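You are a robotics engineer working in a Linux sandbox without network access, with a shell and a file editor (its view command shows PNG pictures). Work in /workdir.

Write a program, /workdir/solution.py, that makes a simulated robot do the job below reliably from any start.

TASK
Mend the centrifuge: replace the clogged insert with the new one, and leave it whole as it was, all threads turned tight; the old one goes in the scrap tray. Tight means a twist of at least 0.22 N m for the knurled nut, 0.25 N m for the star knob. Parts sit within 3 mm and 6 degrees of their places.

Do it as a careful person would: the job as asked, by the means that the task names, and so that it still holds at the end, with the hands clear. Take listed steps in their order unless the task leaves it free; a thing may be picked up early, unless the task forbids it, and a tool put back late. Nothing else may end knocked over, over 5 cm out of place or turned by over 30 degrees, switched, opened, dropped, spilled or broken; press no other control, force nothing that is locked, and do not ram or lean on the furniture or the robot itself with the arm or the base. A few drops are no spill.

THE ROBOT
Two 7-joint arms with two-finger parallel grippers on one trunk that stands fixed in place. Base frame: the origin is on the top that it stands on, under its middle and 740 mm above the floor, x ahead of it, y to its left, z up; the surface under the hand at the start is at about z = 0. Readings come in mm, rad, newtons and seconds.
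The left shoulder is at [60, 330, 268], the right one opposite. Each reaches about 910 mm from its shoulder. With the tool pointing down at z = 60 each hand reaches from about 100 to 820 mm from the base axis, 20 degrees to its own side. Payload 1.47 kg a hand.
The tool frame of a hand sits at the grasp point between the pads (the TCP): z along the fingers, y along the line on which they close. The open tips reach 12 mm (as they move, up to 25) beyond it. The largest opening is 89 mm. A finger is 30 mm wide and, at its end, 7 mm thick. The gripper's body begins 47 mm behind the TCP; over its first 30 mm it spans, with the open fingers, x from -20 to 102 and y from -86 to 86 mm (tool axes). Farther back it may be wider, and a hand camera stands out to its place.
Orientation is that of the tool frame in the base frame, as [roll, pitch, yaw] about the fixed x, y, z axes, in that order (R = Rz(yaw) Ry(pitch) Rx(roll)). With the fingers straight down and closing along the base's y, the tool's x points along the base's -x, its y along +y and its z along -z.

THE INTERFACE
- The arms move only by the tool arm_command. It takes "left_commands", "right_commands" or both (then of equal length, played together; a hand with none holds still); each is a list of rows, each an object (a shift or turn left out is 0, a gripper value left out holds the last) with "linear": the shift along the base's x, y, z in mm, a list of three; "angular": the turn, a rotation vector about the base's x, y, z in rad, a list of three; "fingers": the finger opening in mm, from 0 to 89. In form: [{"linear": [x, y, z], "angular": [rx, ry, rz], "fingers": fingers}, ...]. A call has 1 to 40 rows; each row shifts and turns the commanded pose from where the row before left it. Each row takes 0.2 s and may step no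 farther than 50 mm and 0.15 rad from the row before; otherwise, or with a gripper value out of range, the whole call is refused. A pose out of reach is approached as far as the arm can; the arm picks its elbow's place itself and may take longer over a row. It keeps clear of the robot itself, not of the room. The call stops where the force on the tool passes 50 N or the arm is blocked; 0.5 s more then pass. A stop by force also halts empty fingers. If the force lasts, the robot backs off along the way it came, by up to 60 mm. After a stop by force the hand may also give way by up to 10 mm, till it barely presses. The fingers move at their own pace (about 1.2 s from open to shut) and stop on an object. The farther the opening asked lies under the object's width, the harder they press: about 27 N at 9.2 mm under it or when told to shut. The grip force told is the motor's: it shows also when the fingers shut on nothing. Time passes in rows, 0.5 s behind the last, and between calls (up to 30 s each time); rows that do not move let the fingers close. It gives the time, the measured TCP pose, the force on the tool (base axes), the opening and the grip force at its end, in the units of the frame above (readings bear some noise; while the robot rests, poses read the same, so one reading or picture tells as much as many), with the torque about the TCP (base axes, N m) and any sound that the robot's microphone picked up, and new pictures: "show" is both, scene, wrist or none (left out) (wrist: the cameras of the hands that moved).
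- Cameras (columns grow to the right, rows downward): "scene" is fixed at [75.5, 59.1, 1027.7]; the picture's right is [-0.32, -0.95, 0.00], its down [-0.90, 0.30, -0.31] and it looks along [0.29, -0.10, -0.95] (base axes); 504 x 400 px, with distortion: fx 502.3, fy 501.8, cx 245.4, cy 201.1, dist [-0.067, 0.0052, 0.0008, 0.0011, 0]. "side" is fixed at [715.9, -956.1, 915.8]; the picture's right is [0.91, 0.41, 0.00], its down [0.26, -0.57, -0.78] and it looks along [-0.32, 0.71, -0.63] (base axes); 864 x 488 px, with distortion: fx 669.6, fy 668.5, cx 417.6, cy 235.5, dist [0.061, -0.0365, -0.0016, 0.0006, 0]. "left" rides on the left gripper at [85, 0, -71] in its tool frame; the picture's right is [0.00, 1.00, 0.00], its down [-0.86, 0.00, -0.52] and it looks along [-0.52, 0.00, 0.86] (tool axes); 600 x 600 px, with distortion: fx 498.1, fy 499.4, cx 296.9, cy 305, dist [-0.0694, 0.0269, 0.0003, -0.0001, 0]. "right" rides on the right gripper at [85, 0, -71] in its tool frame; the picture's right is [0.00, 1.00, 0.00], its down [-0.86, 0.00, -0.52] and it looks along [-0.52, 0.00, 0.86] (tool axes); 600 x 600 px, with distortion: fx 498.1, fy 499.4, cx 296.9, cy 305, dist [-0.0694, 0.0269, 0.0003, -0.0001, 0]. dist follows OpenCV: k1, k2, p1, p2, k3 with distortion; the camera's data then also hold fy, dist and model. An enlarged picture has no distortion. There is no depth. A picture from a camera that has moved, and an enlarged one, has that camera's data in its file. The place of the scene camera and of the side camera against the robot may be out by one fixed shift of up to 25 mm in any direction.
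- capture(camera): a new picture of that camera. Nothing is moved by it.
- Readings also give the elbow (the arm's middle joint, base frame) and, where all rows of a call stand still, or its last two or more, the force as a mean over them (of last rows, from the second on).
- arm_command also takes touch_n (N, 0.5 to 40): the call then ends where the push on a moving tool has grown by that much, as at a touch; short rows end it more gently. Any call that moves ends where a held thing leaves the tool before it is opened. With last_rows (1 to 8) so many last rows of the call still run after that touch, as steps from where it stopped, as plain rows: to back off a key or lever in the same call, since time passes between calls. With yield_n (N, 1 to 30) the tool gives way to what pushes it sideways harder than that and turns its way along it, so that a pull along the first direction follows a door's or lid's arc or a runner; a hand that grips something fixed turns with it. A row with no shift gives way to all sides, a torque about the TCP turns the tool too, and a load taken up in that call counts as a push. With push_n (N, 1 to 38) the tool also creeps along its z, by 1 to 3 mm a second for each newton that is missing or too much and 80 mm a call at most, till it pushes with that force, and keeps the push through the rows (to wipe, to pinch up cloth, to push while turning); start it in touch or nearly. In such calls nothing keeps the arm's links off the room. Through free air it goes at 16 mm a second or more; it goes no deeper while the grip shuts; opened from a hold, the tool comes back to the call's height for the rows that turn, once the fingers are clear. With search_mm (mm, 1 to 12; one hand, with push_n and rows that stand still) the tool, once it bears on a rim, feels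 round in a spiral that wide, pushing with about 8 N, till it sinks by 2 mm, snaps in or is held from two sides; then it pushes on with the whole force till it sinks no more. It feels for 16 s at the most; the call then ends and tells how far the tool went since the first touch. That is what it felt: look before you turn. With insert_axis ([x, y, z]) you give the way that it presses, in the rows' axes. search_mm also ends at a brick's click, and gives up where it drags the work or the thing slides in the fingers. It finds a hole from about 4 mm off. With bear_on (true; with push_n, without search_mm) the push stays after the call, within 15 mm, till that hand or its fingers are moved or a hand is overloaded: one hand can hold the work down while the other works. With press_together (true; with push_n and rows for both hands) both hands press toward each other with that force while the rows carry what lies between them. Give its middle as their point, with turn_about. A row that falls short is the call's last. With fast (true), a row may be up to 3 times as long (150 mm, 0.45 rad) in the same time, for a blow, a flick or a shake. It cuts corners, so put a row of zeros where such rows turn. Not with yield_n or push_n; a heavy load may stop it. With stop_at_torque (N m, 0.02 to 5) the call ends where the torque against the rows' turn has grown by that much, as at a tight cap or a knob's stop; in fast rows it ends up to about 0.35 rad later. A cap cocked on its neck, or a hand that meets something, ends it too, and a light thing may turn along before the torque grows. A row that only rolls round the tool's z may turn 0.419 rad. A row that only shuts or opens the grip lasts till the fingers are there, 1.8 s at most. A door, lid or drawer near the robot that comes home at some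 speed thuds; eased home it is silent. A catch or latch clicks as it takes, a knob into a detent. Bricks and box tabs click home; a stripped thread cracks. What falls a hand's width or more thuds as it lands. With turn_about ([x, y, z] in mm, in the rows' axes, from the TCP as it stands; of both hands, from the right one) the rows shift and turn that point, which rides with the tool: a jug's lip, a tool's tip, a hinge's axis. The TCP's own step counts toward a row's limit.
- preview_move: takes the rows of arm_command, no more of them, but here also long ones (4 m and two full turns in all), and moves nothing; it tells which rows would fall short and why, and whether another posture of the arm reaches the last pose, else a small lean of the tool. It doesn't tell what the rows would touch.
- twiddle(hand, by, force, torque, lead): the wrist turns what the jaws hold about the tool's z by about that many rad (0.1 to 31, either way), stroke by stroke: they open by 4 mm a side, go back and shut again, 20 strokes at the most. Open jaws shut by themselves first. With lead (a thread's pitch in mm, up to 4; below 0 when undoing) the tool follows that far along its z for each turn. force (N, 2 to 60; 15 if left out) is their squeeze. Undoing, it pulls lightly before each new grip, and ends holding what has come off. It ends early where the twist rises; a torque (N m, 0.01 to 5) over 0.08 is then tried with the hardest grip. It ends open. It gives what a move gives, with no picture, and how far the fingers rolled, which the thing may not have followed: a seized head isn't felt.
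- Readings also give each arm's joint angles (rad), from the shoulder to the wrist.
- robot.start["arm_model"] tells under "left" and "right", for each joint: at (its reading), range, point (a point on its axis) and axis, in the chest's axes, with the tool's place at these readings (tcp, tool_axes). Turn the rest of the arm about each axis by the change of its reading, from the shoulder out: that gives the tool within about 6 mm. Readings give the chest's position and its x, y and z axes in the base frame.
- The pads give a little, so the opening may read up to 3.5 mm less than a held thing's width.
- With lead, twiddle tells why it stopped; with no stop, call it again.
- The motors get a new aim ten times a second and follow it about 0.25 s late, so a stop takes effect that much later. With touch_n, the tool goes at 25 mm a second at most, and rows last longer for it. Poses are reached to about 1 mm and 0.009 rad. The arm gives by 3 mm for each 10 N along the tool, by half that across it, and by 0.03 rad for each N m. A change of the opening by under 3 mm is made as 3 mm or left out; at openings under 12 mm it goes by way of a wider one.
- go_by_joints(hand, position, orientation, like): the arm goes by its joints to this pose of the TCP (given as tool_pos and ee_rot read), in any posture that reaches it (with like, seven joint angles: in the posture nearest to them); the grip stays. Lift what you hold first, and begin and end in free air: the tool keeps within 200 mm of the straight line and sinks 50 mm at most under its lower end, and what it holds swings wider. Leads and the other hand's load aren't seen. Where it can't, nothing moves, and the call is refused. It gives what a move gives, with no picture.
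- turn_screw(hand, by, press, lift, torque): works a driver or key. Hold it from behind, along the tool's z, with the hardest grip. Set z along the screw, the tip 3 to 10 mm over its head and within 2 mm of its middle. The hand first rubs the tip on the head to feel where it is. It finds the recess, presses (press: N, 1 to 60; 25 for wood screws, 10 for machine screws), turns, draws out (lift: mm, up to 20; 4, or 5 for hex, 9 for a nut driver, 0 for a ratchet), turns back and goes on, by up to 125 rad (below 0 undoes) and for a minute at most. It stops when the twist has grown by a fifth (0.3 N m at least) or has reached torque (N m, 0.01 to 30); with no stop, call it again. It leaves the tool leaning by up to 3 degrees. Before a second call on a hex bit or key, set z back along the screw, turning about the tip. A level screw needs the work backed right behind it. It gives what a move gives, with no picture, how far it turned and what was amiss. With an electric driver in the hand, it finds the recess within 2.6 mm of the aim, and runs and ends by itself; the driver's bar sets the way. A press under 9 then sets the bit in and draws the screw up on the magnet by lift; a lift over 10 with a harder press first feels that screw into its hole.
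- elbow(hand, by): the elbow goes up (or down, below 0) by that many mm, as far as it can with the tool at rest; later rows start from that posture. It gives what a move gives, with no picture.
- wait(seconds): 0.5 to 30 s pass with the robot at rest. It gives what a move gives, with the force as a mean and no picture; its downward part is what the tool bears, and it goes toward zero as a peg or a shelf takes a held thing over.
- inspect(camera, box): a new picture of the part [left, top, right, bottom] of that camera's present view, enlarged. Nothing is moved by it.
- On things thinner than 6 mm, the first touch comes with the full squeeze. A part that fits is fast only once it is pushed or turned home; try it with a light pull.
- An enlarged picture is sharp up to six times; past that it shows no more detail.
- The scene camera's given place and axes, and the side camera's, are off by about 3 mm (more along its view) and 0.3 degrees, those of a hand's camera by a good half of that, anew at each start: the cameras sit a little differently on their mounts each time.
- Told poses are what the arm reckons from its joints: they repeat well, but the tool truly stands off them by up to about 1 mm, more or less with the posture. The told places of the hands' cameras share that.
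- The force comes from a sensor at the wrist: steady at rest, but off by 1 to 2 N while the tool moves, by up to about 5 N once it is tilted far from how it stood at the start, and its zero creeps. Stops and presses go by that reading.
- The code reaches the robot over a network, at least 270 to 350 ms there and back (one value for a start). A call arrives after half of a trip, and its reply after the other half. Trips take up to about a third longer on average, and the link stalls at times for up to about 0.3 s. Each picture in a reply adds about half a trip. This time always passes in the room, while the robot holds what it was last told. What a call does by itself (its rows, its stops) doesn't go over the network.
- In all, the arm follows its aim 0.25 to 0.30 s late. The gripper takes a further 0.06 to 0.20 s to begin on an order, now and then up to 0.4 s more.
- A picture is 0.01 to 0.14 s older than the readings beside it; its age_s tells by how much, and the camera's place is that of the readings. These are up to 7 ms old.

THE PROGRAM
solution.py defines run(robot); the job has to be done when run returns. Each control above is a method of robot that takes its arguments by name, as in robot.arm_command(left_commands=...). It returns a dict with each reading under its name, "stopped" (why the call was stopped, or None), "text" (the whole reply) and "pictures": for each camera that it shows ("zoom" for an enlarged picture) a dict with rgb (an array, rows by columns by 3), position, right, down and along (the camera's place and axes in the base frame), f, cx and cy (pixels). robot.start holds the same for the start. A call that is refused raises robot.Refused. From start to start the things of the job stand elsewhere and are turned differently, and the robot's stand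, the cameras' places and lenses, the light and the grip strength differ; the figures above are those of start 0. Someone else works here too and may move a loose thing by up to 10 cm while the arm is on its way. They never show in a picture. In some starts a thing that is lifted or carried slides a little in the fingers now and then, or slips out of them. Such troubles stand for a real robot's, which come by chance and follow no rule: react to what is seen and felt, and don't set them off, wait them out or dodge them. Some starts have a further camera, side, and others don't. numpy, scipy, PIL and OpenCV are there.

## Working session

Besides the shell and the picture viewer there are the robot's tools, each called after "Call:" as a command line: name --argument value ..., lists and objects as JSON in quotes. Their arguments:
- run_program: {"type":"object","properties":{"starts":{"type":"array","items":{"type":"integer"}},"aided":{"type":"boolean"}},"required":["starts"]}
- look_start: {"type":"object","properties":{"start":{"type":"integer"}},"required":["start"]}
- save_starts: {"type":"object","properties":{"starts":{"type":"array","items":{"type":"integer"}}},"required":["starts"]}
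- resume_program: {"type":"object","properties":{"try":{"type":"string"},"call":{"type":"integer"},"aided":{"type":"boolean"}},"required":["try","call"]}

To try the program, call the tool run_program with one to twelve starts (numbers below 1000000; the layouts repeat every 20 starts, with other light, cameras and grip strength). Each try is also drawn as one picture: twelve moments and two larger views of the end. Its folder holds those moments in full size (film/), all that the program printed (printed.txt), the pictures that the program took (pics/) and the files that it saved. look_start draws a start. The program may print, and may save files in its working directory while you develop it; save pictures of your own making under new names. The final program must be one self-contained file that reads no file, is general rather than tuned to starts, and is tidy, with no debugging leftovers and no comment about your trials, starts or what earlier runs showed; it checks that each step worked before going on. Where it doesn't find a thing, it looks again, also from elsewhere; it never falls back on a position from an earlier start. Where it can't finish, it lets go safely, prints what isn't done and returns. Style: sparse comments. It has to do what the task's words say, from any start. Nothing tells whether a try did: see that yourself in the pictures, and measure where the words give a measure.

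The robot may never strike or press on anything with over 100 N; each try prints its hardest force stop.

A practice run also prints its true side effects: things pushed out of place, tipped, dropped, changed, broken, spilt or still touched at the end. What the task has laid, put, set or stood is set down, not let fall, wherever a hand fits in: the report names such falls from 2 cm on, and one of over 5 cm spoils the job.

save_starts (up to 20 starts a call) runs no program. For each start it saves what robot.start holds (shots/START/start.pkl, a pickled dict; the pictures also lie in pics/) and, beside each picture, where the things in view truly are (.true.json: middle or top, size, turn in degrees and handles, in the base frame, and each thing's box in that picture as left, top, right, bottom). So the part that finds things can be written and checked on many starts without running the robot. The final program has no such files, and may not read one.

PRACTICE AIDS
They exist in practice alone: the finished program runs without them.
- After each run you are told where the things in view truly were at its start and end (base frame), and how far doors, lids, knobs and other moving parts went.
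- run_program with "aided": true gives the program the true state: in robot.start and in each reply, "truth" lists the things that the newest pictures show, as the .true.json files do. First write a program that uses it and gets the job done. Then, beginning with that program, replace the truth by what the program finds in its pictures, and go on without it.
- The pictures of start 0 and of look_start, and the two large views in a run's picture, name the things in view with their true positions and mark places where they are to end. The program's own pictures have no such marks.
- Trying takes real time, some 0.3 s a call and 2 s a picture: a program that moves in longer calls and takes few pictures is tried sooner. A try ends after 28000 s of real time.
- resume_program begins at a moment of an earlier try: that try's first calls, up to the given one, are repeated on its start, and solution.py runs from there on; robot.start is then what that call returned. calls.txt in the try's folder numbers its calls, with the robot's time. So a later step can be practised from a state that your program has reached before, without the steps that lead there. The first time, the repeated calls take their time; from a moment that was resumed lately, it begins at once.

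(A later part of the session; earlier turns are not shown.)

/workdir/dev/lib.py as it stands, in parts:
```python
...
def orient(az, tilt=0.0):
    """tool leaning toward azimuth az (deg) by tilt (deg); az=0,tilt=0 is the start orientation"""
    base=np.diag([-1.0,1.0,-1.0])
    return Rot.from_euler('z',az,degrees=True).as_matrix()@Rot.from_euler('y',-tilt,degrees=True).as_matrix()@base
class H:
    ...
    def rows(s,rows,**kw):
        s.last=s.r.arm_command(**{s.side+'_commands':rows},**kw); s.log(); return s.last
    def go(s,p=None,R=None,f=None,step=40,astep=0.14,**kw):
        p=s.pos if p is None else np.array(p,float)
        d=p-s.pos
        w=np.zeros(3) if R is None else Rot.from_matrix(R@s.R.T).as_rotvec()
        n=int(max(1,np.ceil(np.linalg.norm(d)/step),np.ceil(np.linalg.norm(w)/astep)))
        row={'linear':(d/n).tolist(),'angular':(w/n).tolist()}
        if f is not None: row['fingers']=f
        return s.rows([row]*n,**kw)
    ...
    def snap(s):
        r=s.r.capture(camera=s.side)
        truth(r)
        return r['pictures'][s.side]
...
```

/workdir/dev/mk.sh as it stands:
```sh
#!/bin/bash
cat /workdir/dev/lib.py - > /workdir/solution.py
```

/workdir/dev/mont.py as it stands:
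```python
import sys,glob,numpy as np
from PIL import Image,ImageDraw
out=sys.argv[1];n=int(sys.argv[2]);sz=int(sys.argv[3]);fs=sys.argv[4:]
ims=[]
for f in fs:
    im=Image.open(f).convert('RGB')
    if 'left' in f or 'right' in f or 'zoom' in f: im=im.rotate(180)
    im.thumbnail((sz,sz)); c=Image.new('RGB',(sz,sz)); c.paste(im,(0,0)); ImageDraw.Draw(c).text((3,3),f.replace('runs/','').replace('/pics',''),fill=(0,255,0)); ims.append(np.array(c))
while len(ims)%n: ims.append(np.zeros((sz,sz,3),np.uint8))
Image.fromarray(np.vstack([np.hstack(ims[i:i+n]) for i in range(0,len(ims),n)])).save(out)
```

View /workdir/pics/a.png

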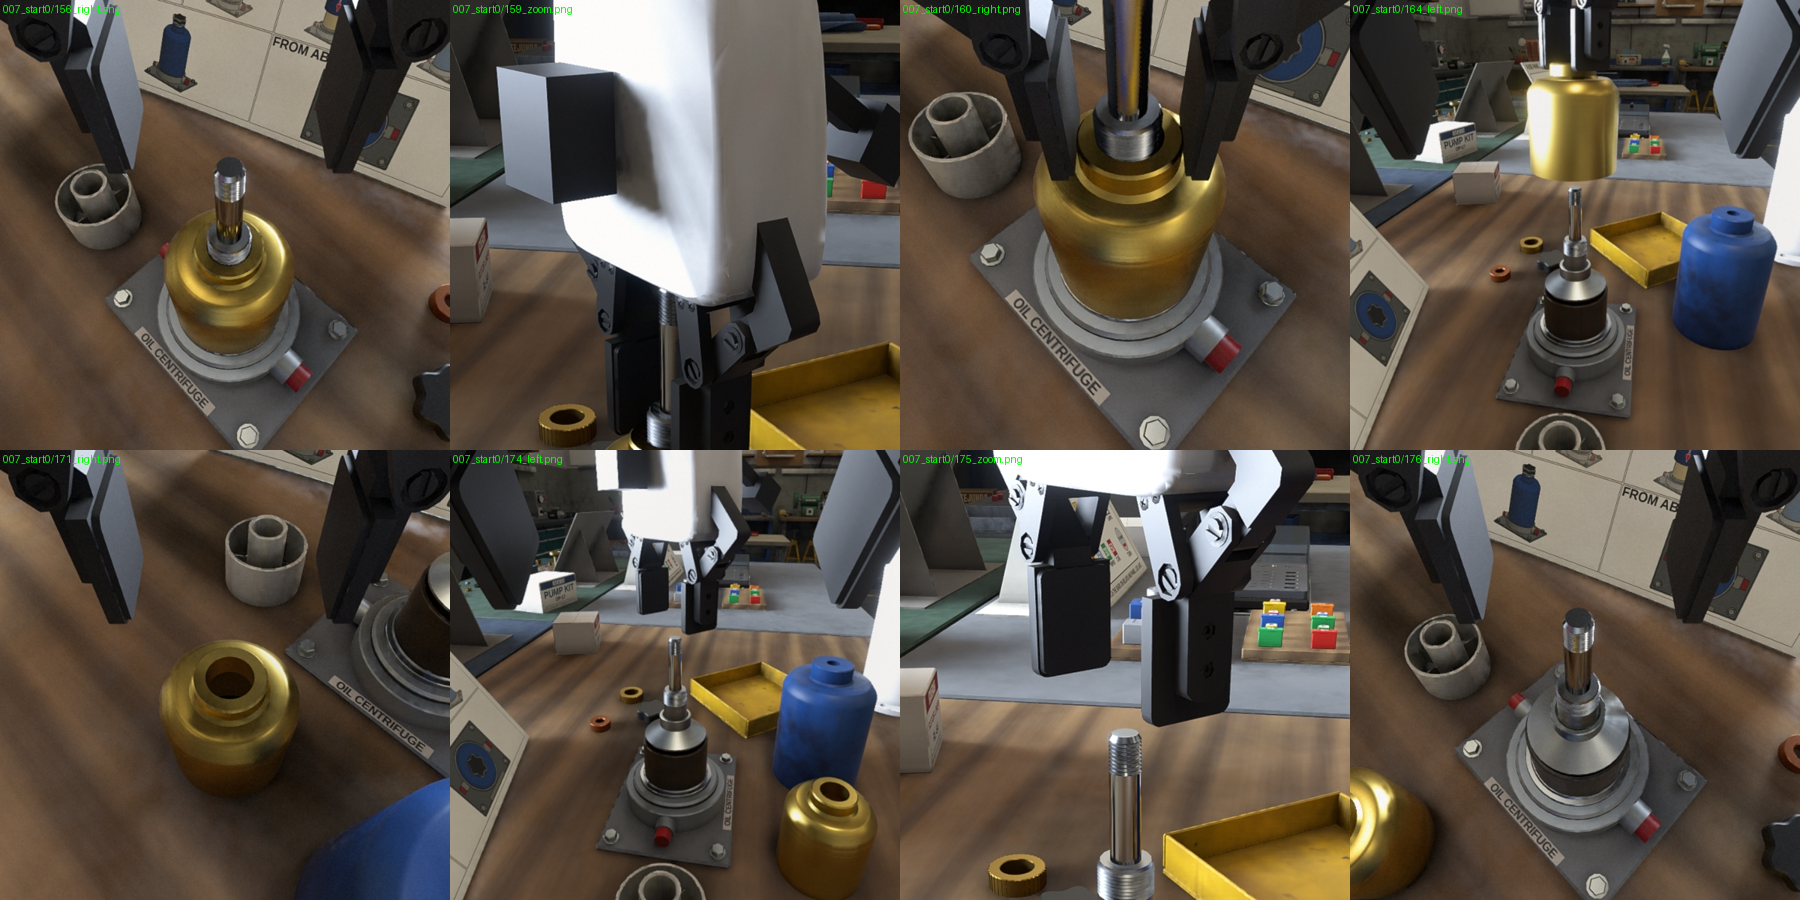

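```bash
cd /workdir/dev; ./mk.sh <<'E'
def run(robot):
    L=H(robot,'left');Rr=H(robot,'right')
    C=np.array([370,-50,0.])
    robot.inspect(camera='left',box=[215,90,385,260])
    robot.inspect(camera='left',box=[215,240,385,410])
    Rr.go([370,-130,150+70],orient(10),f=30)
    Rr.go([370,-160,150],orient(10),f=30)
    robot.inspect(camera='left',box=[150,250,450,550])
    L.snap()
    Rr.go([370,-130,230],orient(10),f=89)
    for i in range(2):
        r=robot.preview_move(right_commands=[{'angular':[0,0,-2.0]},{'angular':[0,0,-2.9]},{'angular':[0.6,0,0]},{'linear':[0,0,-100 if i==0 else 900]}])
        print(r)
    Rr.rows([{'angular':[0,0,-np.radians(280)/12]}]*12)
    Rr.go([370,-130,200],orient(90,40))
    Rr.snap()
    Rr.go([370,-110,140],orient(90,40))
    Rr.snap()
    robot.inspect(camera='right',box=[150,150,450,450])
    Rr.go([370,-110,90],orient(90,40))
    Rr.snap()
    robot.inspect(camera='right',box=[150,150,450,450])
E
```

```text
(no output)
```

Call:
resume_program --try "007_start0" --call 153

```text
start 0: the program ran to its end; ended at 469 s after 18 calls; force stops 0; side effects: none; picture: runs/008_start0/film.png
truly, at the start (base frame, mm): new insert middle [356.0, 94.0, 27.0], turned 122.0 degrees; outer cover middle [370.0, -50.0, 99.0], turned -90.0 degrees; star knob middle [370.0, -50.0, 180.0], turned -90.0 degrees; scrap tray top [283.0, -279.0, 4.0], turned -51.0 degrees; leaflet middle [618.0, 104.0, 133.0], turned -73.0 degrees; scrap tray middle [283.0, -279.0, 15.0], turned -51.0 degrees
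truly, at the end (base frame, mm): new insert middle [356.0, 94.0, 27.0], turned 122.0 degrees; separator cone middle [370.0, -50.0, 96.0], turned -90.0 degrees; rotor cover middle [231.0, 10.0, 42.0], turned -90.0 degrees; thrust collar middle [500.0, -171.0, 6.0], turned -90.0 degrees; outer cover middle [216.0, -120.0, 71.0], turned -90.0 degrees; knurled nut middle [480.0, -260.0, 7.0], turned 132.0 degrees; star knob middle [430.0, -202.0, 11.0], turned 91.0 degrees; clogged insert middle [370.0, -50.0, 67.0], turned -90.0 degrees; scrap tray top [283.0, -279.0, 4.0], turned -51.0 degrees; scrap tray middle [283.0, -279.0, 15.0], turned -51.0 degrees; leaflet middle [618.0, 104.0, 133.0], turned -73.0 degrees
 t 453.9 right [370.4, -129.4, 220.4] [-3.14, 0.005, -2.967] F [-0.2, 0.2, 0.7] T [-0.02, -0.03, -0.01] open 30.4 gf 0.1 q [1.859, -0.789, -1.052, 2.349, -0.695, 1.321, -2.147]  
 t 455.1 right [369.9, -160.5, 150.7] [3.142, -0.005, -2.967] F [-0.4, -0.1, 1.0] T [0.01, -0.06, 0.0] open 30.4 gf 0.0 q [1.799, -0.819, -1.192, 2.506, -0.824, 1.173, -2.161]  
 t 458.1 right [370.3, -129.5, 229.4] [-3.14, 0.001, -2.967] F [-0.3, 0.2, 0.6] T [-0.02, -0.04, -0.01] open 88.8 gf 0.0 q [1.859, -0.791, -1.037, 2.328, -0.681, 1.347, -2.152]  
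{'stopped': None, 'text': 'every row is in reach', 'every row is in reach': '', 'pictures': {}}
{'stopped': None, 'text': 'right hand would fall short: row 4 (row 4: the arm is stretched; short by 440.0 mm and 0.0 rad; no clear posture reaches the last pose from here)', 'right hand would fall short': 'row 4 (row 4: the arm is stretched; short by 440.0 mm and 0.0 rad; no clear posture reaches the last pose from here)', 'pictures': {}}
 t 462.0 right [370.3, -130.1, 229.0] [-3.141, 0.002, -1.576] F [-0.4, 0.3, 0.8] T [-0.04, -0.05, -0.02] open 88.8 gf 0.1 q [0.93, -0.358, -0.326, 2.377, -0.124, 1.107, 2.255]  
 t 463.9 right [369.1, -129.9, 200.0] [-3.138, 0.695, -1.564] F [-0.3, -0.6, -0.5] T [0.13, -0.04, -0.05] open 88.8 gf 0.1 q [1.096, -0.63, -0.808, 2.717, 0.344, 0.667, 1.653]  
 t 465.7 right [370.3, -109.6, 139.9] [-3.14, 0.703, -1.569] F [-0.2, -0.6, -0.9] T [0.16, -0.03, -0.04] open 88.8 gf 0.1 q [1.391, -0.508, -1.045, 2.758, 0.527, 0.447, 1.459]  
 t 467.9 right [370.5, -110.3, 90.7] [-3.14, 0.697, -1.571] F [-0.3, -0.8, -0.7] T [0.16, -0.03, -0.05] open 88.8 gf 0.0 q [1.719, -0.475, -1.367, 2.759, 0.682, 0.305, 1.253]
```

```bash
cd /workdir; D=$(ls -d runs/* | tail -1); ls $D/pics/*.png; tail -1 $D/calls.txt; python3 dev/mont.py pics/a.png 3 600 $(ls $D/pics/*.png | tail -n 9)
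```

```text
runs/008_start0/pics/177_right.png
runs/008_start0/pics/178_zoom.png
runs/008_start0/pics/179_zoom.png
runs/008_start0/pics/182_zoom.png
runs/008_start0/pics/183_left.png
runs/008_start0/pics/190_right.png
runs/008_start0/pics/192_right.png
runs/008_start0/pics/193_zoom.png
runs/008_start0/pics/195_right.png
runs/008_start0/pics/196_zoom.png
171 468.8 s inspect
```

View /workdir/pics/a.png

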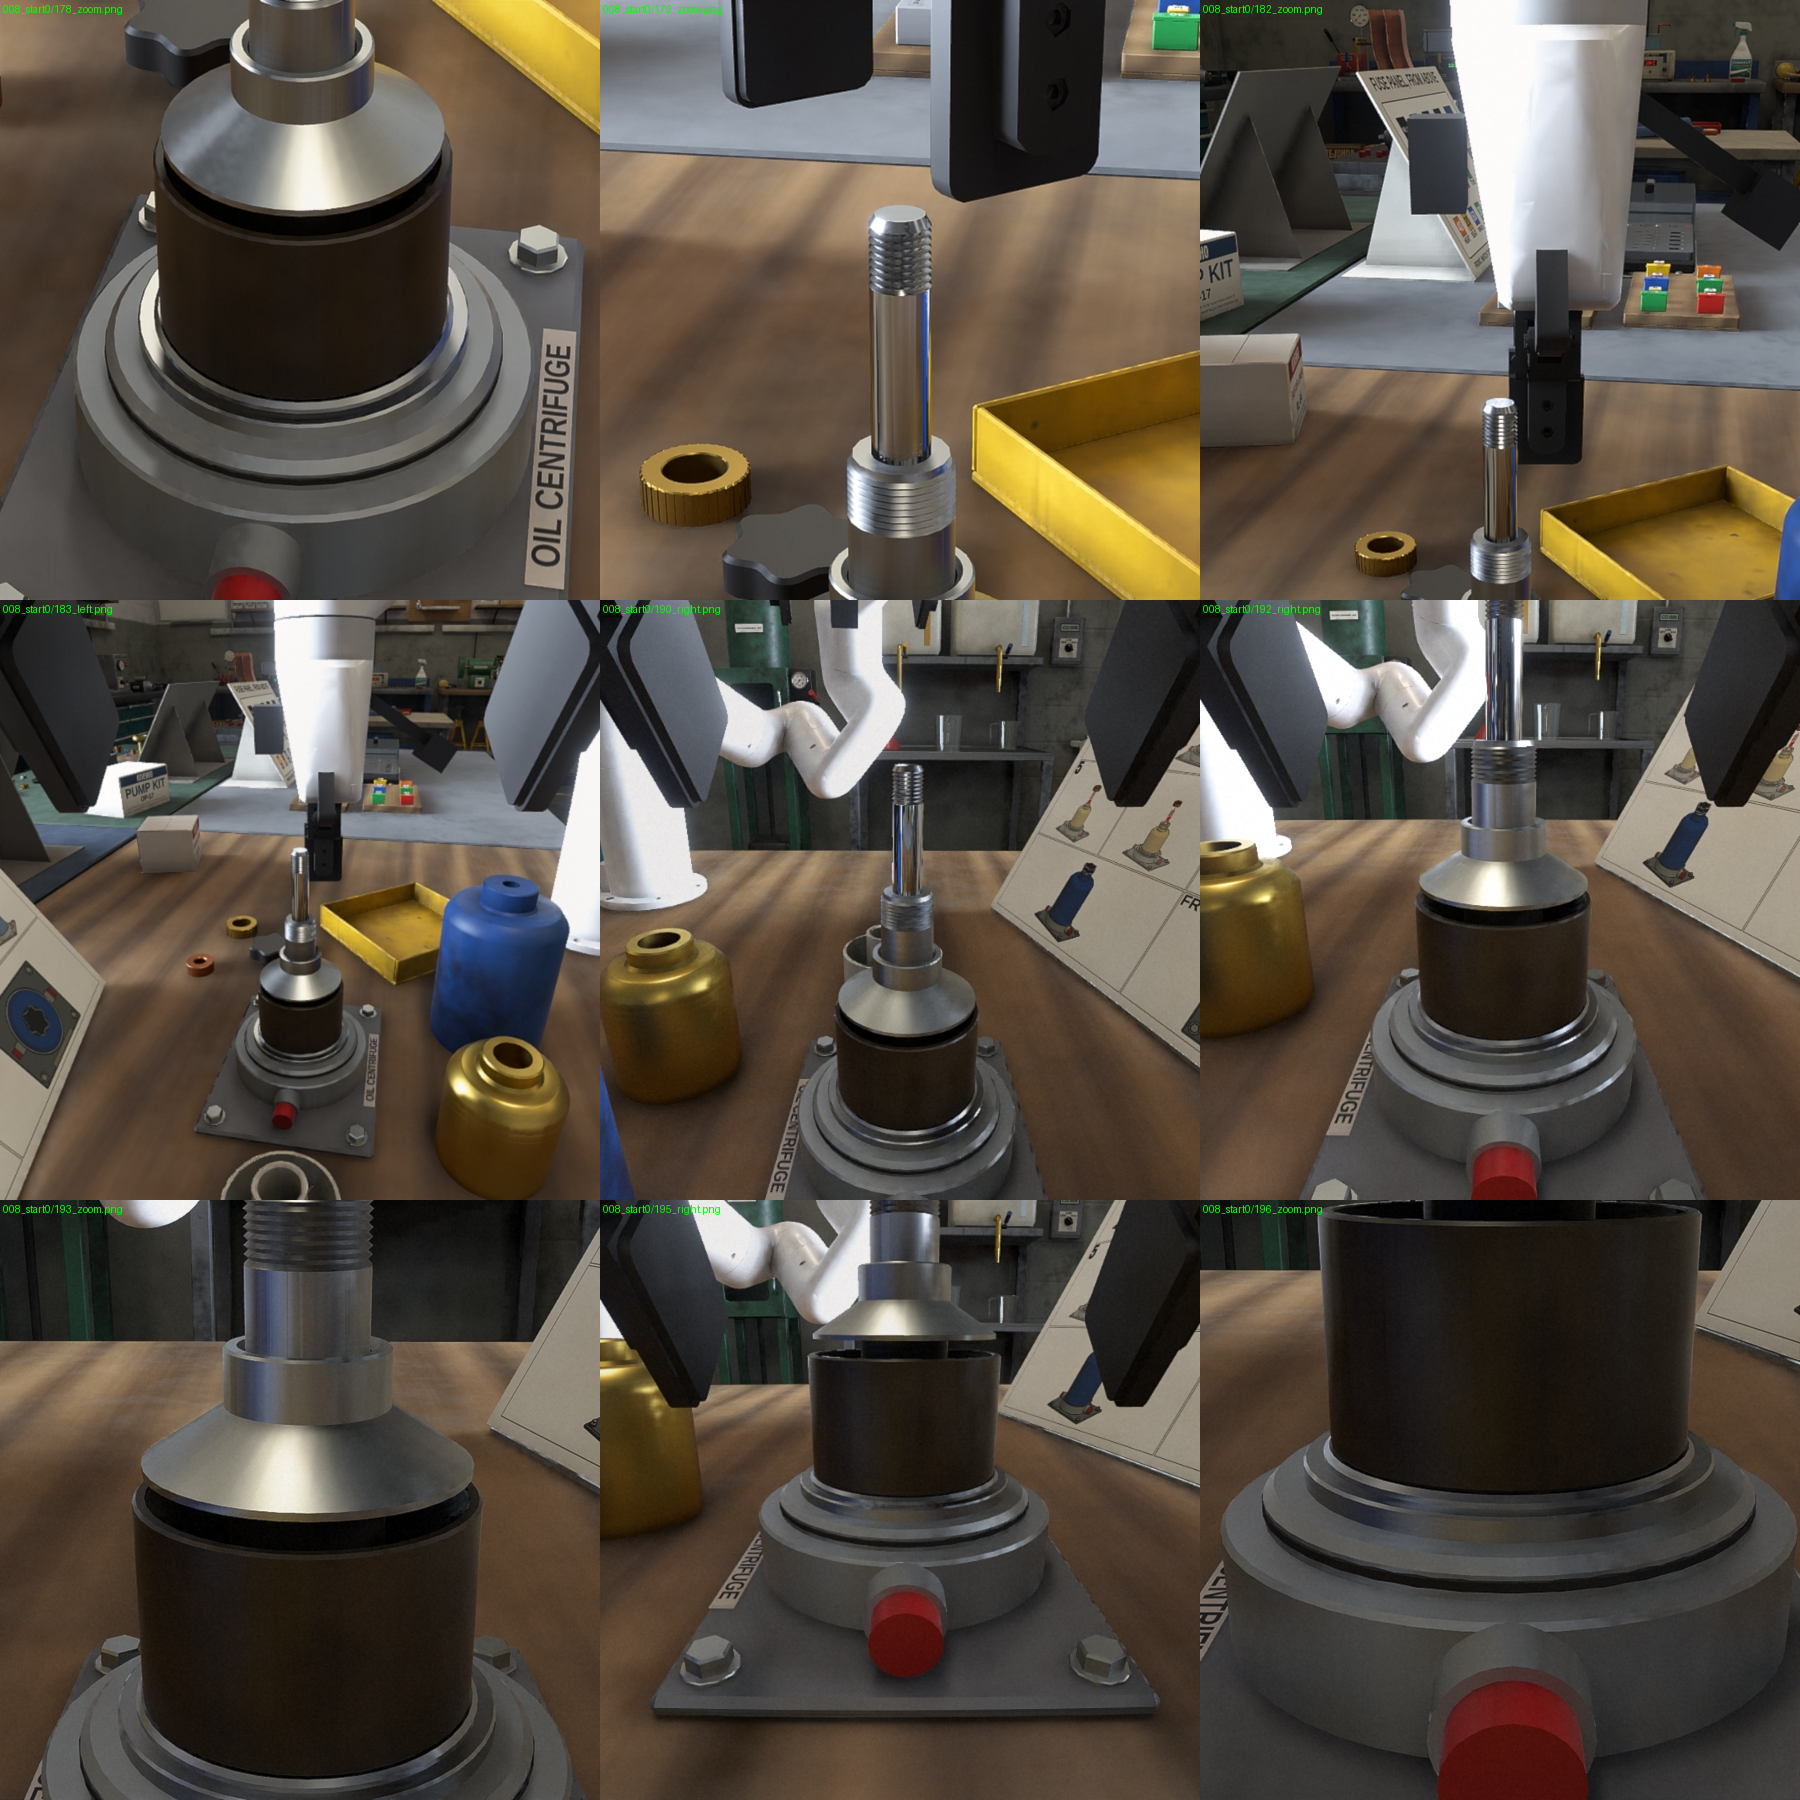

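```bash
cd /workdir/dev; cat > cam.py <<'E'
import json,numpy as np,cv2
from PIL import Image
def load(f):
    d=json.load(open(f[:-4]+'.json'))
    for k in('position','right','down','along'): d[k]=np.array(d[k],float)
    d['rgb']=np.array(Image.open(f).convert('RGB'))
    return d
def ray(p,uv):
    K=np.array([[p['f'],0,p['cx']],[0,p.get('fy',p['f']),p['cy']],[0,0,1]])
    n=cv2.undistortPoints(np.array(uv,float).reshape(-1,1,2),K,np.array(p.get('dist',[0]*5),float)).reshape(-1,2)
    return n[:,:1]*p['right']+n[:,1:]*p['down']+p['along']
def onplane(p,uv,o,n):
    d=ray(p,uv); return p['position']+d*((np.array(o)-p['position'])@n/(d@n))[:,None]
E
python3 - <<'E'
from cam import *
from lib import orient
np.set_printoptions(precision=1,suppress=True)
p=load('../runs/008_start0/pics/182_zoom.png')
R=orient(10);o=np.array([369.9,-160.5,150.7])
def m(name,pts,y=0):
    uv=599-(np.array(pts)-[1200,0]); P=onplane(p,uv,o+R[:,1]*y,R[:,1]); print(name,((P-o)@R)[:,[0,2]].tolist().__repr__()[:0],((P-o)@R)[:,[0,2]].round(0).tolist())
m('finger',[(1517,463),(1582,463)],22)
m('body',[(1498,300),(1620,300),(1455,30),(1640,30)],20)
m('box',[(1408,118),(1410,213),(1466,213),(1460,115)],15)
m('cam',[(1722,208),(1782,250),(1765,172),(1640,95),(1640,128)],12)
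# profiles
p=load('../runs/008_start0/pics/193_zoom.png')
C=np.array([370,-50,0.]);n=np.array([0,1.,0])
def s(name,pts,off):
    uv=599-(np.array(pts)-off); P=onplane(p,uv,C,n); print(name,(P-C)[:,[0,2]].round(1).tolist())
s('tube',[(245,1290),(371,1290)],[0,1200])
s('thread',[(243,1230),(374,1230)],[0,1200])
s('neck',[(222,1352),(392,1352),(224,1404),(391,1404)],[0,1200])
s('skirt',[(141,1462),(473,1462),(142,1470)],[0,1200])
s('ins',[(133,1505),(483,1505),(148,1700),(468,1700)],[0,1200])
p=load('../runs/008_start0/pics/179_zoom.png')
s('tip',[(875,213),(925,213),(868,228),(932,228),(871,350),(930,350),(853,449),(949,449),(847,465),(956,465)],[600,0])
p=load('../runs/008_start0/pics/195_right.png')
print(onplane(p,599-(np.array([(652,1700),(1160,1700)])-[600,1200]),[0,0,6],np.array([0,0,1.]))-C)
s('base',[(759,1512),(1049,1512),(782,1497),(1027,1497),(800,1485),(1008,1485)],[600,1200])
E
```

```text
finger  [[-14.0, 24.0], [14.0, 24.0]]
body  [[-22.0, -48.0], [28.0, -48.0], [-38.0, -150.0], [31.0, -149.0]]
box  [[-57.0, -119.0], [-58.0, -83.0], [-35.0, -83.0], [-37.0, -120.0]]
cam  [[69.0, -84.0], [95.0, -67.0], [85.0, -98.0], [33.0, -127.0], [34.0, -115.0]]
tube [[-10.3, 118.2], [11.1, 118.3]]
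thread [[-10.5, 128.1], [11.4, 128.2]]
neck [[-14.5, 107.5], [15.0, 107.6], [-14.4, 98.2], [15.2, 98.4]]
skirt [[-29.6, 87.4], [30.3, 87.7], [-29.5, 85.9]]
ins [[-31.4, 79.2], [32.6, 79.5], [-30.6, 38.6], [32.2, 38.9]]
tip [[6.9, 184.9], [-2.7, 185.5], [8.3, 181.8], [-4.0, 182.6], [8.0, 156.6], [-3.7, 157.5], [11.9, 134.6], [-7.6, 136.3], [13.2, 130.9], [-9.0, 132.9]]
[[-60.3 -76.2   6. ]
 [ 62.3 -75.8   6. ]]
base [[-52.9, 25.0], [54.1, 25.3], [-43.9, 30.9], [45.4, 31.2], [-37.0, 35.5], [38.1, 35.7]]
```

```bash
cd /workdir/dev; cat > lib.py <<'E'
import numpy as np, cv2
from scipy.spatial.transform import Rotation as Rot
def orient(az, tilt=0.0):
    base=np.diag([-1.0,1.0,-1.0])
    return Rot.from_euler('z',az,degrees=True).as_matrix()@Rot.from_euler('y',-tilt,degrees=True).as_matrix()@base
def reach(w): return 12+np.sqrt(55**2-(35.465-(89-w)/2)**2)-42.04
class H:
    def __init__(s,robot,side,az,tilt=0):
        s.r=robot; s.side=side; s.last=robot.start; s.c=s.pos; s.cR=s.R; s.az=az; s.tilt=tilt; s.quiet=True
    @property
    def pos(s): return np.array(s.last[s.side+'_tool_pos'],float)
    @property
    def R(s): return Rot.from_euler('xyz',s.last[s.side+'_ee_rot']).as_matrix()
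    @property
    def F(s): return np.array(s.last[s.side+'_contact_force'])
    def log(s,tag=''):
        r=s.last;k=s.side
        print(tag,r['t'],r[k+'_tool_pos'],'az%.0f'%s.az,'F',r[k+'_contact_force'],'Tz',r[k+'_ft_torque'][2],'w',r[k+'_opening'],r[k+'_gripper_force'],(r['stopped'] or '')[:75])
        extra=[l for l in r['text'].split('\n') if not l.startswith(('left','right','chest','t:','stopped'))]
        if extra: print('   ',extra)
    def go(s,p=None,az=None,tilt=None,f=None,step=45,astep=None,hold=0,tag=None,**kw):
        p=s.c if p is None else np.array(p,float); az=s.az if az is None else az; tilt=s.tilt if tilt is None else tilt
        d=p-s.c
        pure=np.linalg.norm(d)<3 and tilt==0==s.tilt
        astep=astep or (23 if pure else 8)
        n=int(max(1,np.ceil(np.linalg.norm(d)/step),np.ceil(np.hypot(az-s.az,tilt-s.tilt)/astep)))
        rows=[];Rp=s.cR
        for i in range(1,n+1):
            Rn=orient(s.az+(az-s.az)*i/n,s.tilt+(tilt-s.tilt)*i/n)
            rows.append({'linear':(d/n).tolist(),'angular':Rot.from_matrix(Rn@Rp.T).as_rotvec().tolist()}); Rp=Rn
            if f is not None: rows[-1]['fingers']=f
        rows+=[{}]*hold
        while rows:
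            s.last=s.r.arm_command(**{s.side+'_commands':rows[:40]},**kw); rows=rows[40:]
            if s.last['stopped']: break
        if s.last['stopped']:
            u=np.clip((s.pos-s.c)@d/(d@d),0,1) if d@d>9 else 0
            if abs(az-s.az)>0:
                y=np.degrees(s.last[s.side+'_ee_rot'][2])-180
                mid=(az+s.az)/2; az=mid+(y-mid+180)%360-180
                u=(az-s.az)/(2*(mid-s.az))
            p=s.c+d*u
        if 'push_n' in kw: p=np.array([p[0],p[1],s.pos[2]])
        s.c,s.az,s.tilt,s.cR=p,az,tilt,orient(az,tilt)
        if tag or s.last['stopped'] or np.linalg.norm(s.pos-p)>2: s.log(tag or '!')
        return s.last
    def by(s,d,**kw): return s.go(s.c+np.array(d,float),**kw)
    def grip(s,f,tag=None):
        s.last=s.r.arm_command(**{s.side+'_commands':[{'fingers':f}]})
        if tag: s.log(tag)
    def snap(s):
        r=s.r.capture(camera=s.side)
        return {t['name']:t for t in r.get('truth',[]) if 'centre' in t}
def show(T,n):
    t=T.get(n); print('   T',n,t and (t['centre'],t['yaw'],t['tilt'],t['foot_top_z']))
E
./mk.sh <<'E'
def run(robot):
    A=H(robot,'right',45)
    C=np.array([370,-50,0.])
    A.go([370,-130,240]); A.go(az=-270)
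    A.go([370,-130,200],tilt=45,f=89)
    R=orient(90,45)
    def tilt_pick(P,G,w,name):
        p=P-R@G
        A.go(p+[0,-50,20],f=w); A.snap(); A.go(p,step=10,touch_n=5,tag='at'); A.snap(); A.grip(0,'grip'); show(A.snap(),name); return p
    Gc=np.array([13.5,0,23.1]); Gi=np.array([0,0,8.])
    pc=tilt_pick(C+[0,0,99.5],Gc,55,'separator cone')
    A.by([0,0,115],step=10,touch_n=4,tag='up'); show(A.snap(),'separator cone')
    A.go(pc+[85,-40,115]); A.go(pc+[85,-40,-70]); A.by([0,0,-20],step=4,touch_n=4,tag='down'); A.grip(55); A.by([0,-15,40]); show(A.snap(),'separator cone')
    pk=A.c+[0,15,-40]
    A.by([0,-35,40]); A.go([370,-130,130])
    pi=tilt_pick(C+[0,0,70],Gi,89,'clogged insert')
    A.by([0,0,165],step=10,touch_n=4,tag='up'); show(A.snap(),'clogged insert')
    A.by([2,1,0]); A.by([0,0,-170],step=10,touch_n=4,tag='off-centre down')
    A.by([0,0,4]); c0=A.c.copy()
    for d in([1,0,0],[-1,0,0],[0,1,0],[0,-1,0]):
        A.by(np.array(d)*12,step=1.5,touch_n=2.5,tag='side'); A.go(c0)
    A.go([pi[0],pi[1],c0[2]]); A.go(pi-[0,0,5],step=10,touch_n=4,tag='down'); A.grip(89); show(A.snap(),'clogged insert')
    A.by([0,-50,20]); A.by([0,0,40]); A.go(pk+[0,-15,40],f=55); T=A.snap(); show(T,'separator cone')
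    A.go(np.array(T['separator cone']['centre'][:2]+[14.5])-R@Gc,step=10,touch_n=4); A.grip(0,'grip'); A.by([0,0,200]); A.go(pc+[0,0,115]); show(A.snap(),'separator cone')
    A.go(pc-[0,0,5],step=10,touch_n=4,tag='down'); A.grip(55); show(A.snap(),'separator cone'); A.by([0,-50,20]); A.go([370,-130,260],tilt=0); A.go(az=0)
    def top(name,zt,w,up):
        P=np.array(PK[name]+[zt]); A.go([P[0],P[1],A.c[2]],f=w); A.go(P+[0,0,60]); A.snap(); A.go(P,step=15); A.grip(0,'grip'); A.go([P[0],P[1],up]); A.go(C+[0,0,up]); show(A.snap(),name)
    PK={'rotor cover':[231,10],'knurled nut':[480,-260]}
    top('rotor cover',103,55,305)
    A.go(C+[0,0,138],step=10,touch_n=4,tag='down'); A.grip(55); show(A.snap(),'rotor cover'); A.go(C+[0,0,240])
    top('knurled nut',26,55,240)
    A.go(C+[0,0,150],step=8,touch_n=4,tag='down'); show(A.snap(),'knurled nut')
    A.go(az=-300,push_n=4,tag='first'); A.go(hold=2,tag='rest'); show(A.snap(),'knurled nut')
    A.by([0,0,2],hold=2,tag='pull'); A.by([0,0,-2])
E
```

```text
(no output)
```

Call:
resume_program --try "007_start0" --call 153 --aided true

```text
start 0: the program ran to its end; ended at 603 s after 84 calls; force stops 0; side effects: spin nut is still touched; picture: runs/009_start0/film.png
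truly, at the start (base frame, mm): new insert middle [356.0, 94.0, 27.0], turned 122.0 degrees; outer cover middle [370.0, -50.0, 99.0], turned -90.0 degrees; star knob middle [370.0, -50.0, 180.0], turned -90.0 degrees; scrap tray top [283.0, -279.0, 4.0], turned -51.0 degrees; leaflet middle [618.0, 104.0, 133.0], turned -73.0 degrees; scrap tray middle [283.0, -279.0, 15.0], turned -51.0 degrees
truly, at the end (base frame, mm): new insert middle [356.0, 94.0, 27.0], turned 122.0 degrees; separator cone middle [370.0, -50.0, 96.0], turned -91.0 degrees; rotor cover middle [370.0, -50.0, 80.0], turned -85.0 degrees; thrust collar middle [500.0, -171.0, 6.0], turned -90.0 degrees; outer cover middle [216.0, -120.0, 71.0], turned -90.0 degrees; knurled nut middle [370.0, -50.0, 136.0], turned -170.0 degrees; star knob middle [430.0, -202.0, 11.0], turned 91.0 degrees; clogged insert middle [370.0, -50.0, 67.0], turned -86.0 degrees; scrap tray top [283.0, -279.0, 4.0], turned -51.0 degrees; scrap tray middle [283.0, -279.0, 15.0], turned -51.0 degrees; leaflet middle [618.0, 104.0, 133.0], turned -73.0 degrees
d by as much as 
side 506.6 [375.3, -55.3, 173.7] az-270 F [-0.5, -1.1, -1.7] Tz -0.05 w 64.0 26.6 stopped in row 4 (right hand): the force on the tool changed by as much as 
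side 510.0 [364.9, -55.2, 173.8] az-270 F [0.2, -1.1, -1.6] Tz -0.04 w 64.0 26.0 stopped in row 8 (right hand): the force on the tool changed by as much as 
side 512.8 [372.1, -51.6, 173.3] az-270 F [-0.3, -1.0, -2.0] Tz -0.06 w 64.0 25.7 stopped in row 4 (right hand): the force on the tool changed by as much as 
side 516.1 [371.6, -61.7, 173.6] az-270 F [-0.3, -0.6, -2.1] Tz -0.05 w 64.0 26.8 stopped in row 7 (right hand): the force on the tool changed by as much as 
down 523.3 [370.2, -55.5, 78.6] az-270 F [-0.6, -0.8, -0.3] Tz -0.05 w 63.6 26.6 stopped in row 11 (right hand): the force on the tool changed by as much as
   T clogged insert ([370.0, -50.0, 67.0], -86.0, 0, [40.0, 94.0])
   T separator cone ([455.0, -89.0, 14.0], -90.0, 7, [0.0, 29.0])
! 532.8 [454.9, -96.7, 43.1] az-270 F [-0.5, -0.8, -0.2] Tz -0.08 w 54.9 0.0 stopped in row 5 (right hand): the force on the tool changed by as much as 
grip 534.7 [455.6, -96.6, 44.5] az-270 F [-0.1, -0.8, 2.5] Tz -0.06 w 30.4 26.9 
   T separator cone ([369.0, -49.0, 211.0], -90.0, 5, [197.0, 224.0])
down 543.5 [369.9, -57.5, 152.1] az-270 F [0.4, -1.2, -1.0] Tz -0.03 w 30.4 26.7 stopped in row 10 (right hand): the force on the tool changed by as much as
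   T separator cone ([370.0, -50.0, 96.0], -91.0, 0, [85.0, 107.0])
grip 559.7 [231.5, 9.9, 103.7] az0 F [-0.2, 0.0, 1.2] Tz -0.04 w 36.0 27.0 
   T rotor cover ([370.0, -51.0, 241.0], -85.0, 1, [198.0, 283.0])
down 571.4 [370.1, -49.5, 143.8] az0 F [-0.1, -0.4, 1.1] Tz -0.03 w 35.6 27.1 stopped in row 17 (right hand): the force on the tool changed by as much as
   T rotor cover ([370.0, -50.0, 80.0], -85.0, 0, [38.0, 122.0])
grip 585.0 [480.0, -260.3, 26.1] az0 F [-0.1, 0.2, 0.9] Tz -0.03 w 37.2 26.0 
   T knurled nut ([370.0, -50.0, 220.0], 132.0, 0, [214.0, 227.0])
down 594.0 [370.2, -49.7, 157.1] az0 F [-0.2, 0.0, 1.4] Tz 0.0 w 36.8 25.5 stopped in row 12 (right hand): the force on the tool changed by as much as
   T knurled nut ([370.0, -50.0, 138.0], 130.0, 0, [131.0, 144.0])
first 598.5 [370.0, -49.8, 156.1] az-300 F [0.4, 2.5, 2.8] Tz 0.01 w 36.8 25.9 
rest 600.0 [370.0, -49.8, 156.1] az-300 F [0.4, 2.5, 3.0] Tz 0.01 w 36.8 25.4 
   T knurled nut ([370.0, -50.0, 136.0], -170.0, 0, [130.0, 143.0])
pull 602.0 [370.0, -49.9, 156.1] az-300 F [2.1, 4.4, -1.5] Tz -0.03 w 36.8 25.8
```

```bash
cd /workdir; D=$(ls -d runs/* | tail -1); head -22 $D/printed.txt | cut -c1-150; tail -1 $D/calls.txt; python3 dev/mont.py pics/a.png 6 300 $(ls $D/pics/*.png | tail -n +2)
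```

```text
at 462.8 [370.9, -57.2, 125.4] az-270 F [-0.4, -0.9, -1.0] Tz -0.06 w 54.9 0.1 
grip 465.0 [370.6, -57.3, 125.3] az-270 F [-0.4, -0.6, -0.7] Tz -0.05 w 30.0 26.6 
   T separator cone ([371.0, -50.0, 96.0], -90.0, 0, [85.0, 107.0])
up 471.0 [370.3, -57.1, 240.7] az-270 F [-0.1, -0.7, -1.0] Tz -0.02 w 30.0 27.0 
   T separator cone ([370.0, -49.0, 211.0], -90.0, 0, [200.0, 222.0])
down 476.6 [456.0, -96.3, 45.8] az-270 F [0.0, -0.8, -1.1] Tz -0.02 w 30.0 26.6 stopped in row 4 (right hand): the force on the tool changed by as muc
   T separator cone ([455.0, -89.0, 14.0], -90.0, 7, [0.0, 29.0])
at 487.5 [370.4, -56.0, 76.1] az-270 F [-0.3, -1.0, -0.5] Tz -0.05 w 88.8 0.0 
grip 490.2 [370.4, -55.9, 76.3] az-270 F [-0.4, -0.9, -0.4] Tz -0.06 w 64.0 25.8 
   T clogged insert ([370.0, -50.0, 67.0], -90.0, 0, [40.0, 94.0])
up 498.2 [370.4, -56.6, 241.2] az-270 F [-0.4, -0.7, -1.8] Tz -0.07 w 64.0 26.2 
   T clogged insert ([370.0, -50.0, 232.0], -90.0, 0, [205.0, 259.0])
off-centre down 503.8 [372.6, -55.5, 170.1] az-270 F [-1.3, -1.9, -1.0] Tz -0.04 w 64.0 26.3 stopped in row 8 (right hand): the force on the tool chan
side 506.6 [375.3, -55.3, 173.7] az-270 F [-0.5, -1.1, -1.7] Tz -0.05 w 64.0 26.6 stopped in row 4 (right hand): the force on the tool changed by as m
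side 510.0 [364.9, -55.2, 173.8] az-270 F [0.2, -1.1, -1.6] Tz -0.04 w 64.0 26.0 stopped in row 8 (right hand): the force on the tool changed by as mu
side 512.8 [372.1, -51.6, 173.3] az-270 F [-0.3, -1.0, -2.0] Tz -0.06 w 64.0 25.7 stopped in row 4 (right hand): the force on the tool changed by as m
side 516.1 [371.6, -61.7, 173.6] az-270 F [-0.3, -0.6, -2.1] Tz -0.05 w 64.0 26.8 stopped in row 7 (right hand): the force on the tool changed by as m
down 523.3 [370.2, -55.5, 78.6] az-270 F [-0.6, -0.8, -0.3] Tz -0.05 w 63.6 26.6 stopped in row 11 (right hand): the force on the tool changed by as m
   T clogged insert ([370.0, -50.0, 67.0], -86.0, 0, [40.0, 94.0])
   T separator cone ([455.0, -89.0, 14.0], -90.0, 7, [0.0, 29.0])
! 532.8 [454.9, -96.7, 43.1] az-270 F [-0.5, -0.8, -0.2] Tz -0.08 w 54.9 0.0 stopped in row 5 (right hand): the force on the tool changed by as much a
grip 534.7 [455.6, -96.6, 44.5] az-270 F [-0.1, -0.8, 2.5] Tz -0.06 w 30.4 26.9 
237 603.0 s arm_command
```

View /workdir/pics/a.png

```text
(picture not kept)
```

```bash
cd /workdir/dev; ./mk.sh <<'E'
def run(robot):
    A=H(robot,'right',-300)
    C=np.array([370,-50,0.])
    A.c[:2]=C[:2]; A.cR=A.R
    def Tz(): return A.last['right_ft_torque'][2]
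    def rundown(name,w):
        for i in range(10):
            A.grip(w+13); A.go(az=0,hold=0); A.grip(w-3.5,'soft')
            z0=A.c[2]
            r=A.go(A.c-[0,0,1.25],az=-300,stop_at_torque=0.12,tag='stroke')
            if r['stopped']:
                A.c[2]=A.pos[2]
                A.go(hold=3,tag='rest'); show(A.snap(),name)
                break
        A.grip(w+13); A.go(az=0,hold=2,tag='free'); A.grip(0,'hard')
        for k in range(12):
            A.go(az=A.az-3,astep=1,hold=2,tag='tight')
            if abs(Tz())>0.4: break
        show(A.snap(),name); A.grip(w+13,'open')
    rundown('knurled nut',37)
    def top(name,zt,w,up,az=0):
        P=np.array(PK[name]+[zt]); A.go([A.c[0],A.c[1],240]); A.go([P[0],P[1],240],f=w,az=az); A.go(P+[0,0,60]); A.snap(); A.go(P,step=15); A.grip(0,'grip'); A.go([P[0],P[1],up]); A.go(C+[0,0,up]); show(A.snap(),name)
    PK={'thrust collar':[500,-171],'outer cover':[216,-120],'star knob':[430,-202]}
    top('thrust collar',26,50,225)
    A.by([2,0,0]); A.go(C+[2,0,155],step=8,touch_n=4,tag='down'); show(A.snap(),'thrust collar'); A.go([370,-50,A.c[2]]); A.go(C+[0,0,155],step=8,touch_n=4,tag='down'); A.grip(50); show(A.snap(),'thrust collar')
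    top('outer cover',153,62,355)
    A.go(C+[0,0,230],step=20,touch_n=4,tag='down'); A.by([2,0,0]); A.go(C+[2,0,175],step=8,touch_n=4,tag='down'); show(A.snap(),'outer cover'); A.go([370,-50,A.c[2]]); A.go(C+[0,0,175],step=8,touch_n=4,tag='down'); A.grip(62); show(A.snap(),'outer cover')
    top('star knob',27,66,230,az=-30)
    A.go(az=0); A.by([1.5,0,0]);A.go(C+[1.5,0,195],step=8,touch_n=4,tag='down'); show(A.snap(),'star knob')
    A.go([370,-50,A.c[2]]); A.go(C+[0,0,195],step=8,touch_n=4,tag='down'); show(A.snap(),'star knob')
    A.go(az=-300,push_n=4,tag='first'); show(A.snap(),'star knob')
    A.by([0,0,2],hold=2,tag='pull'); A.by([0,0,-2])
E
```

```text
(no output)
```

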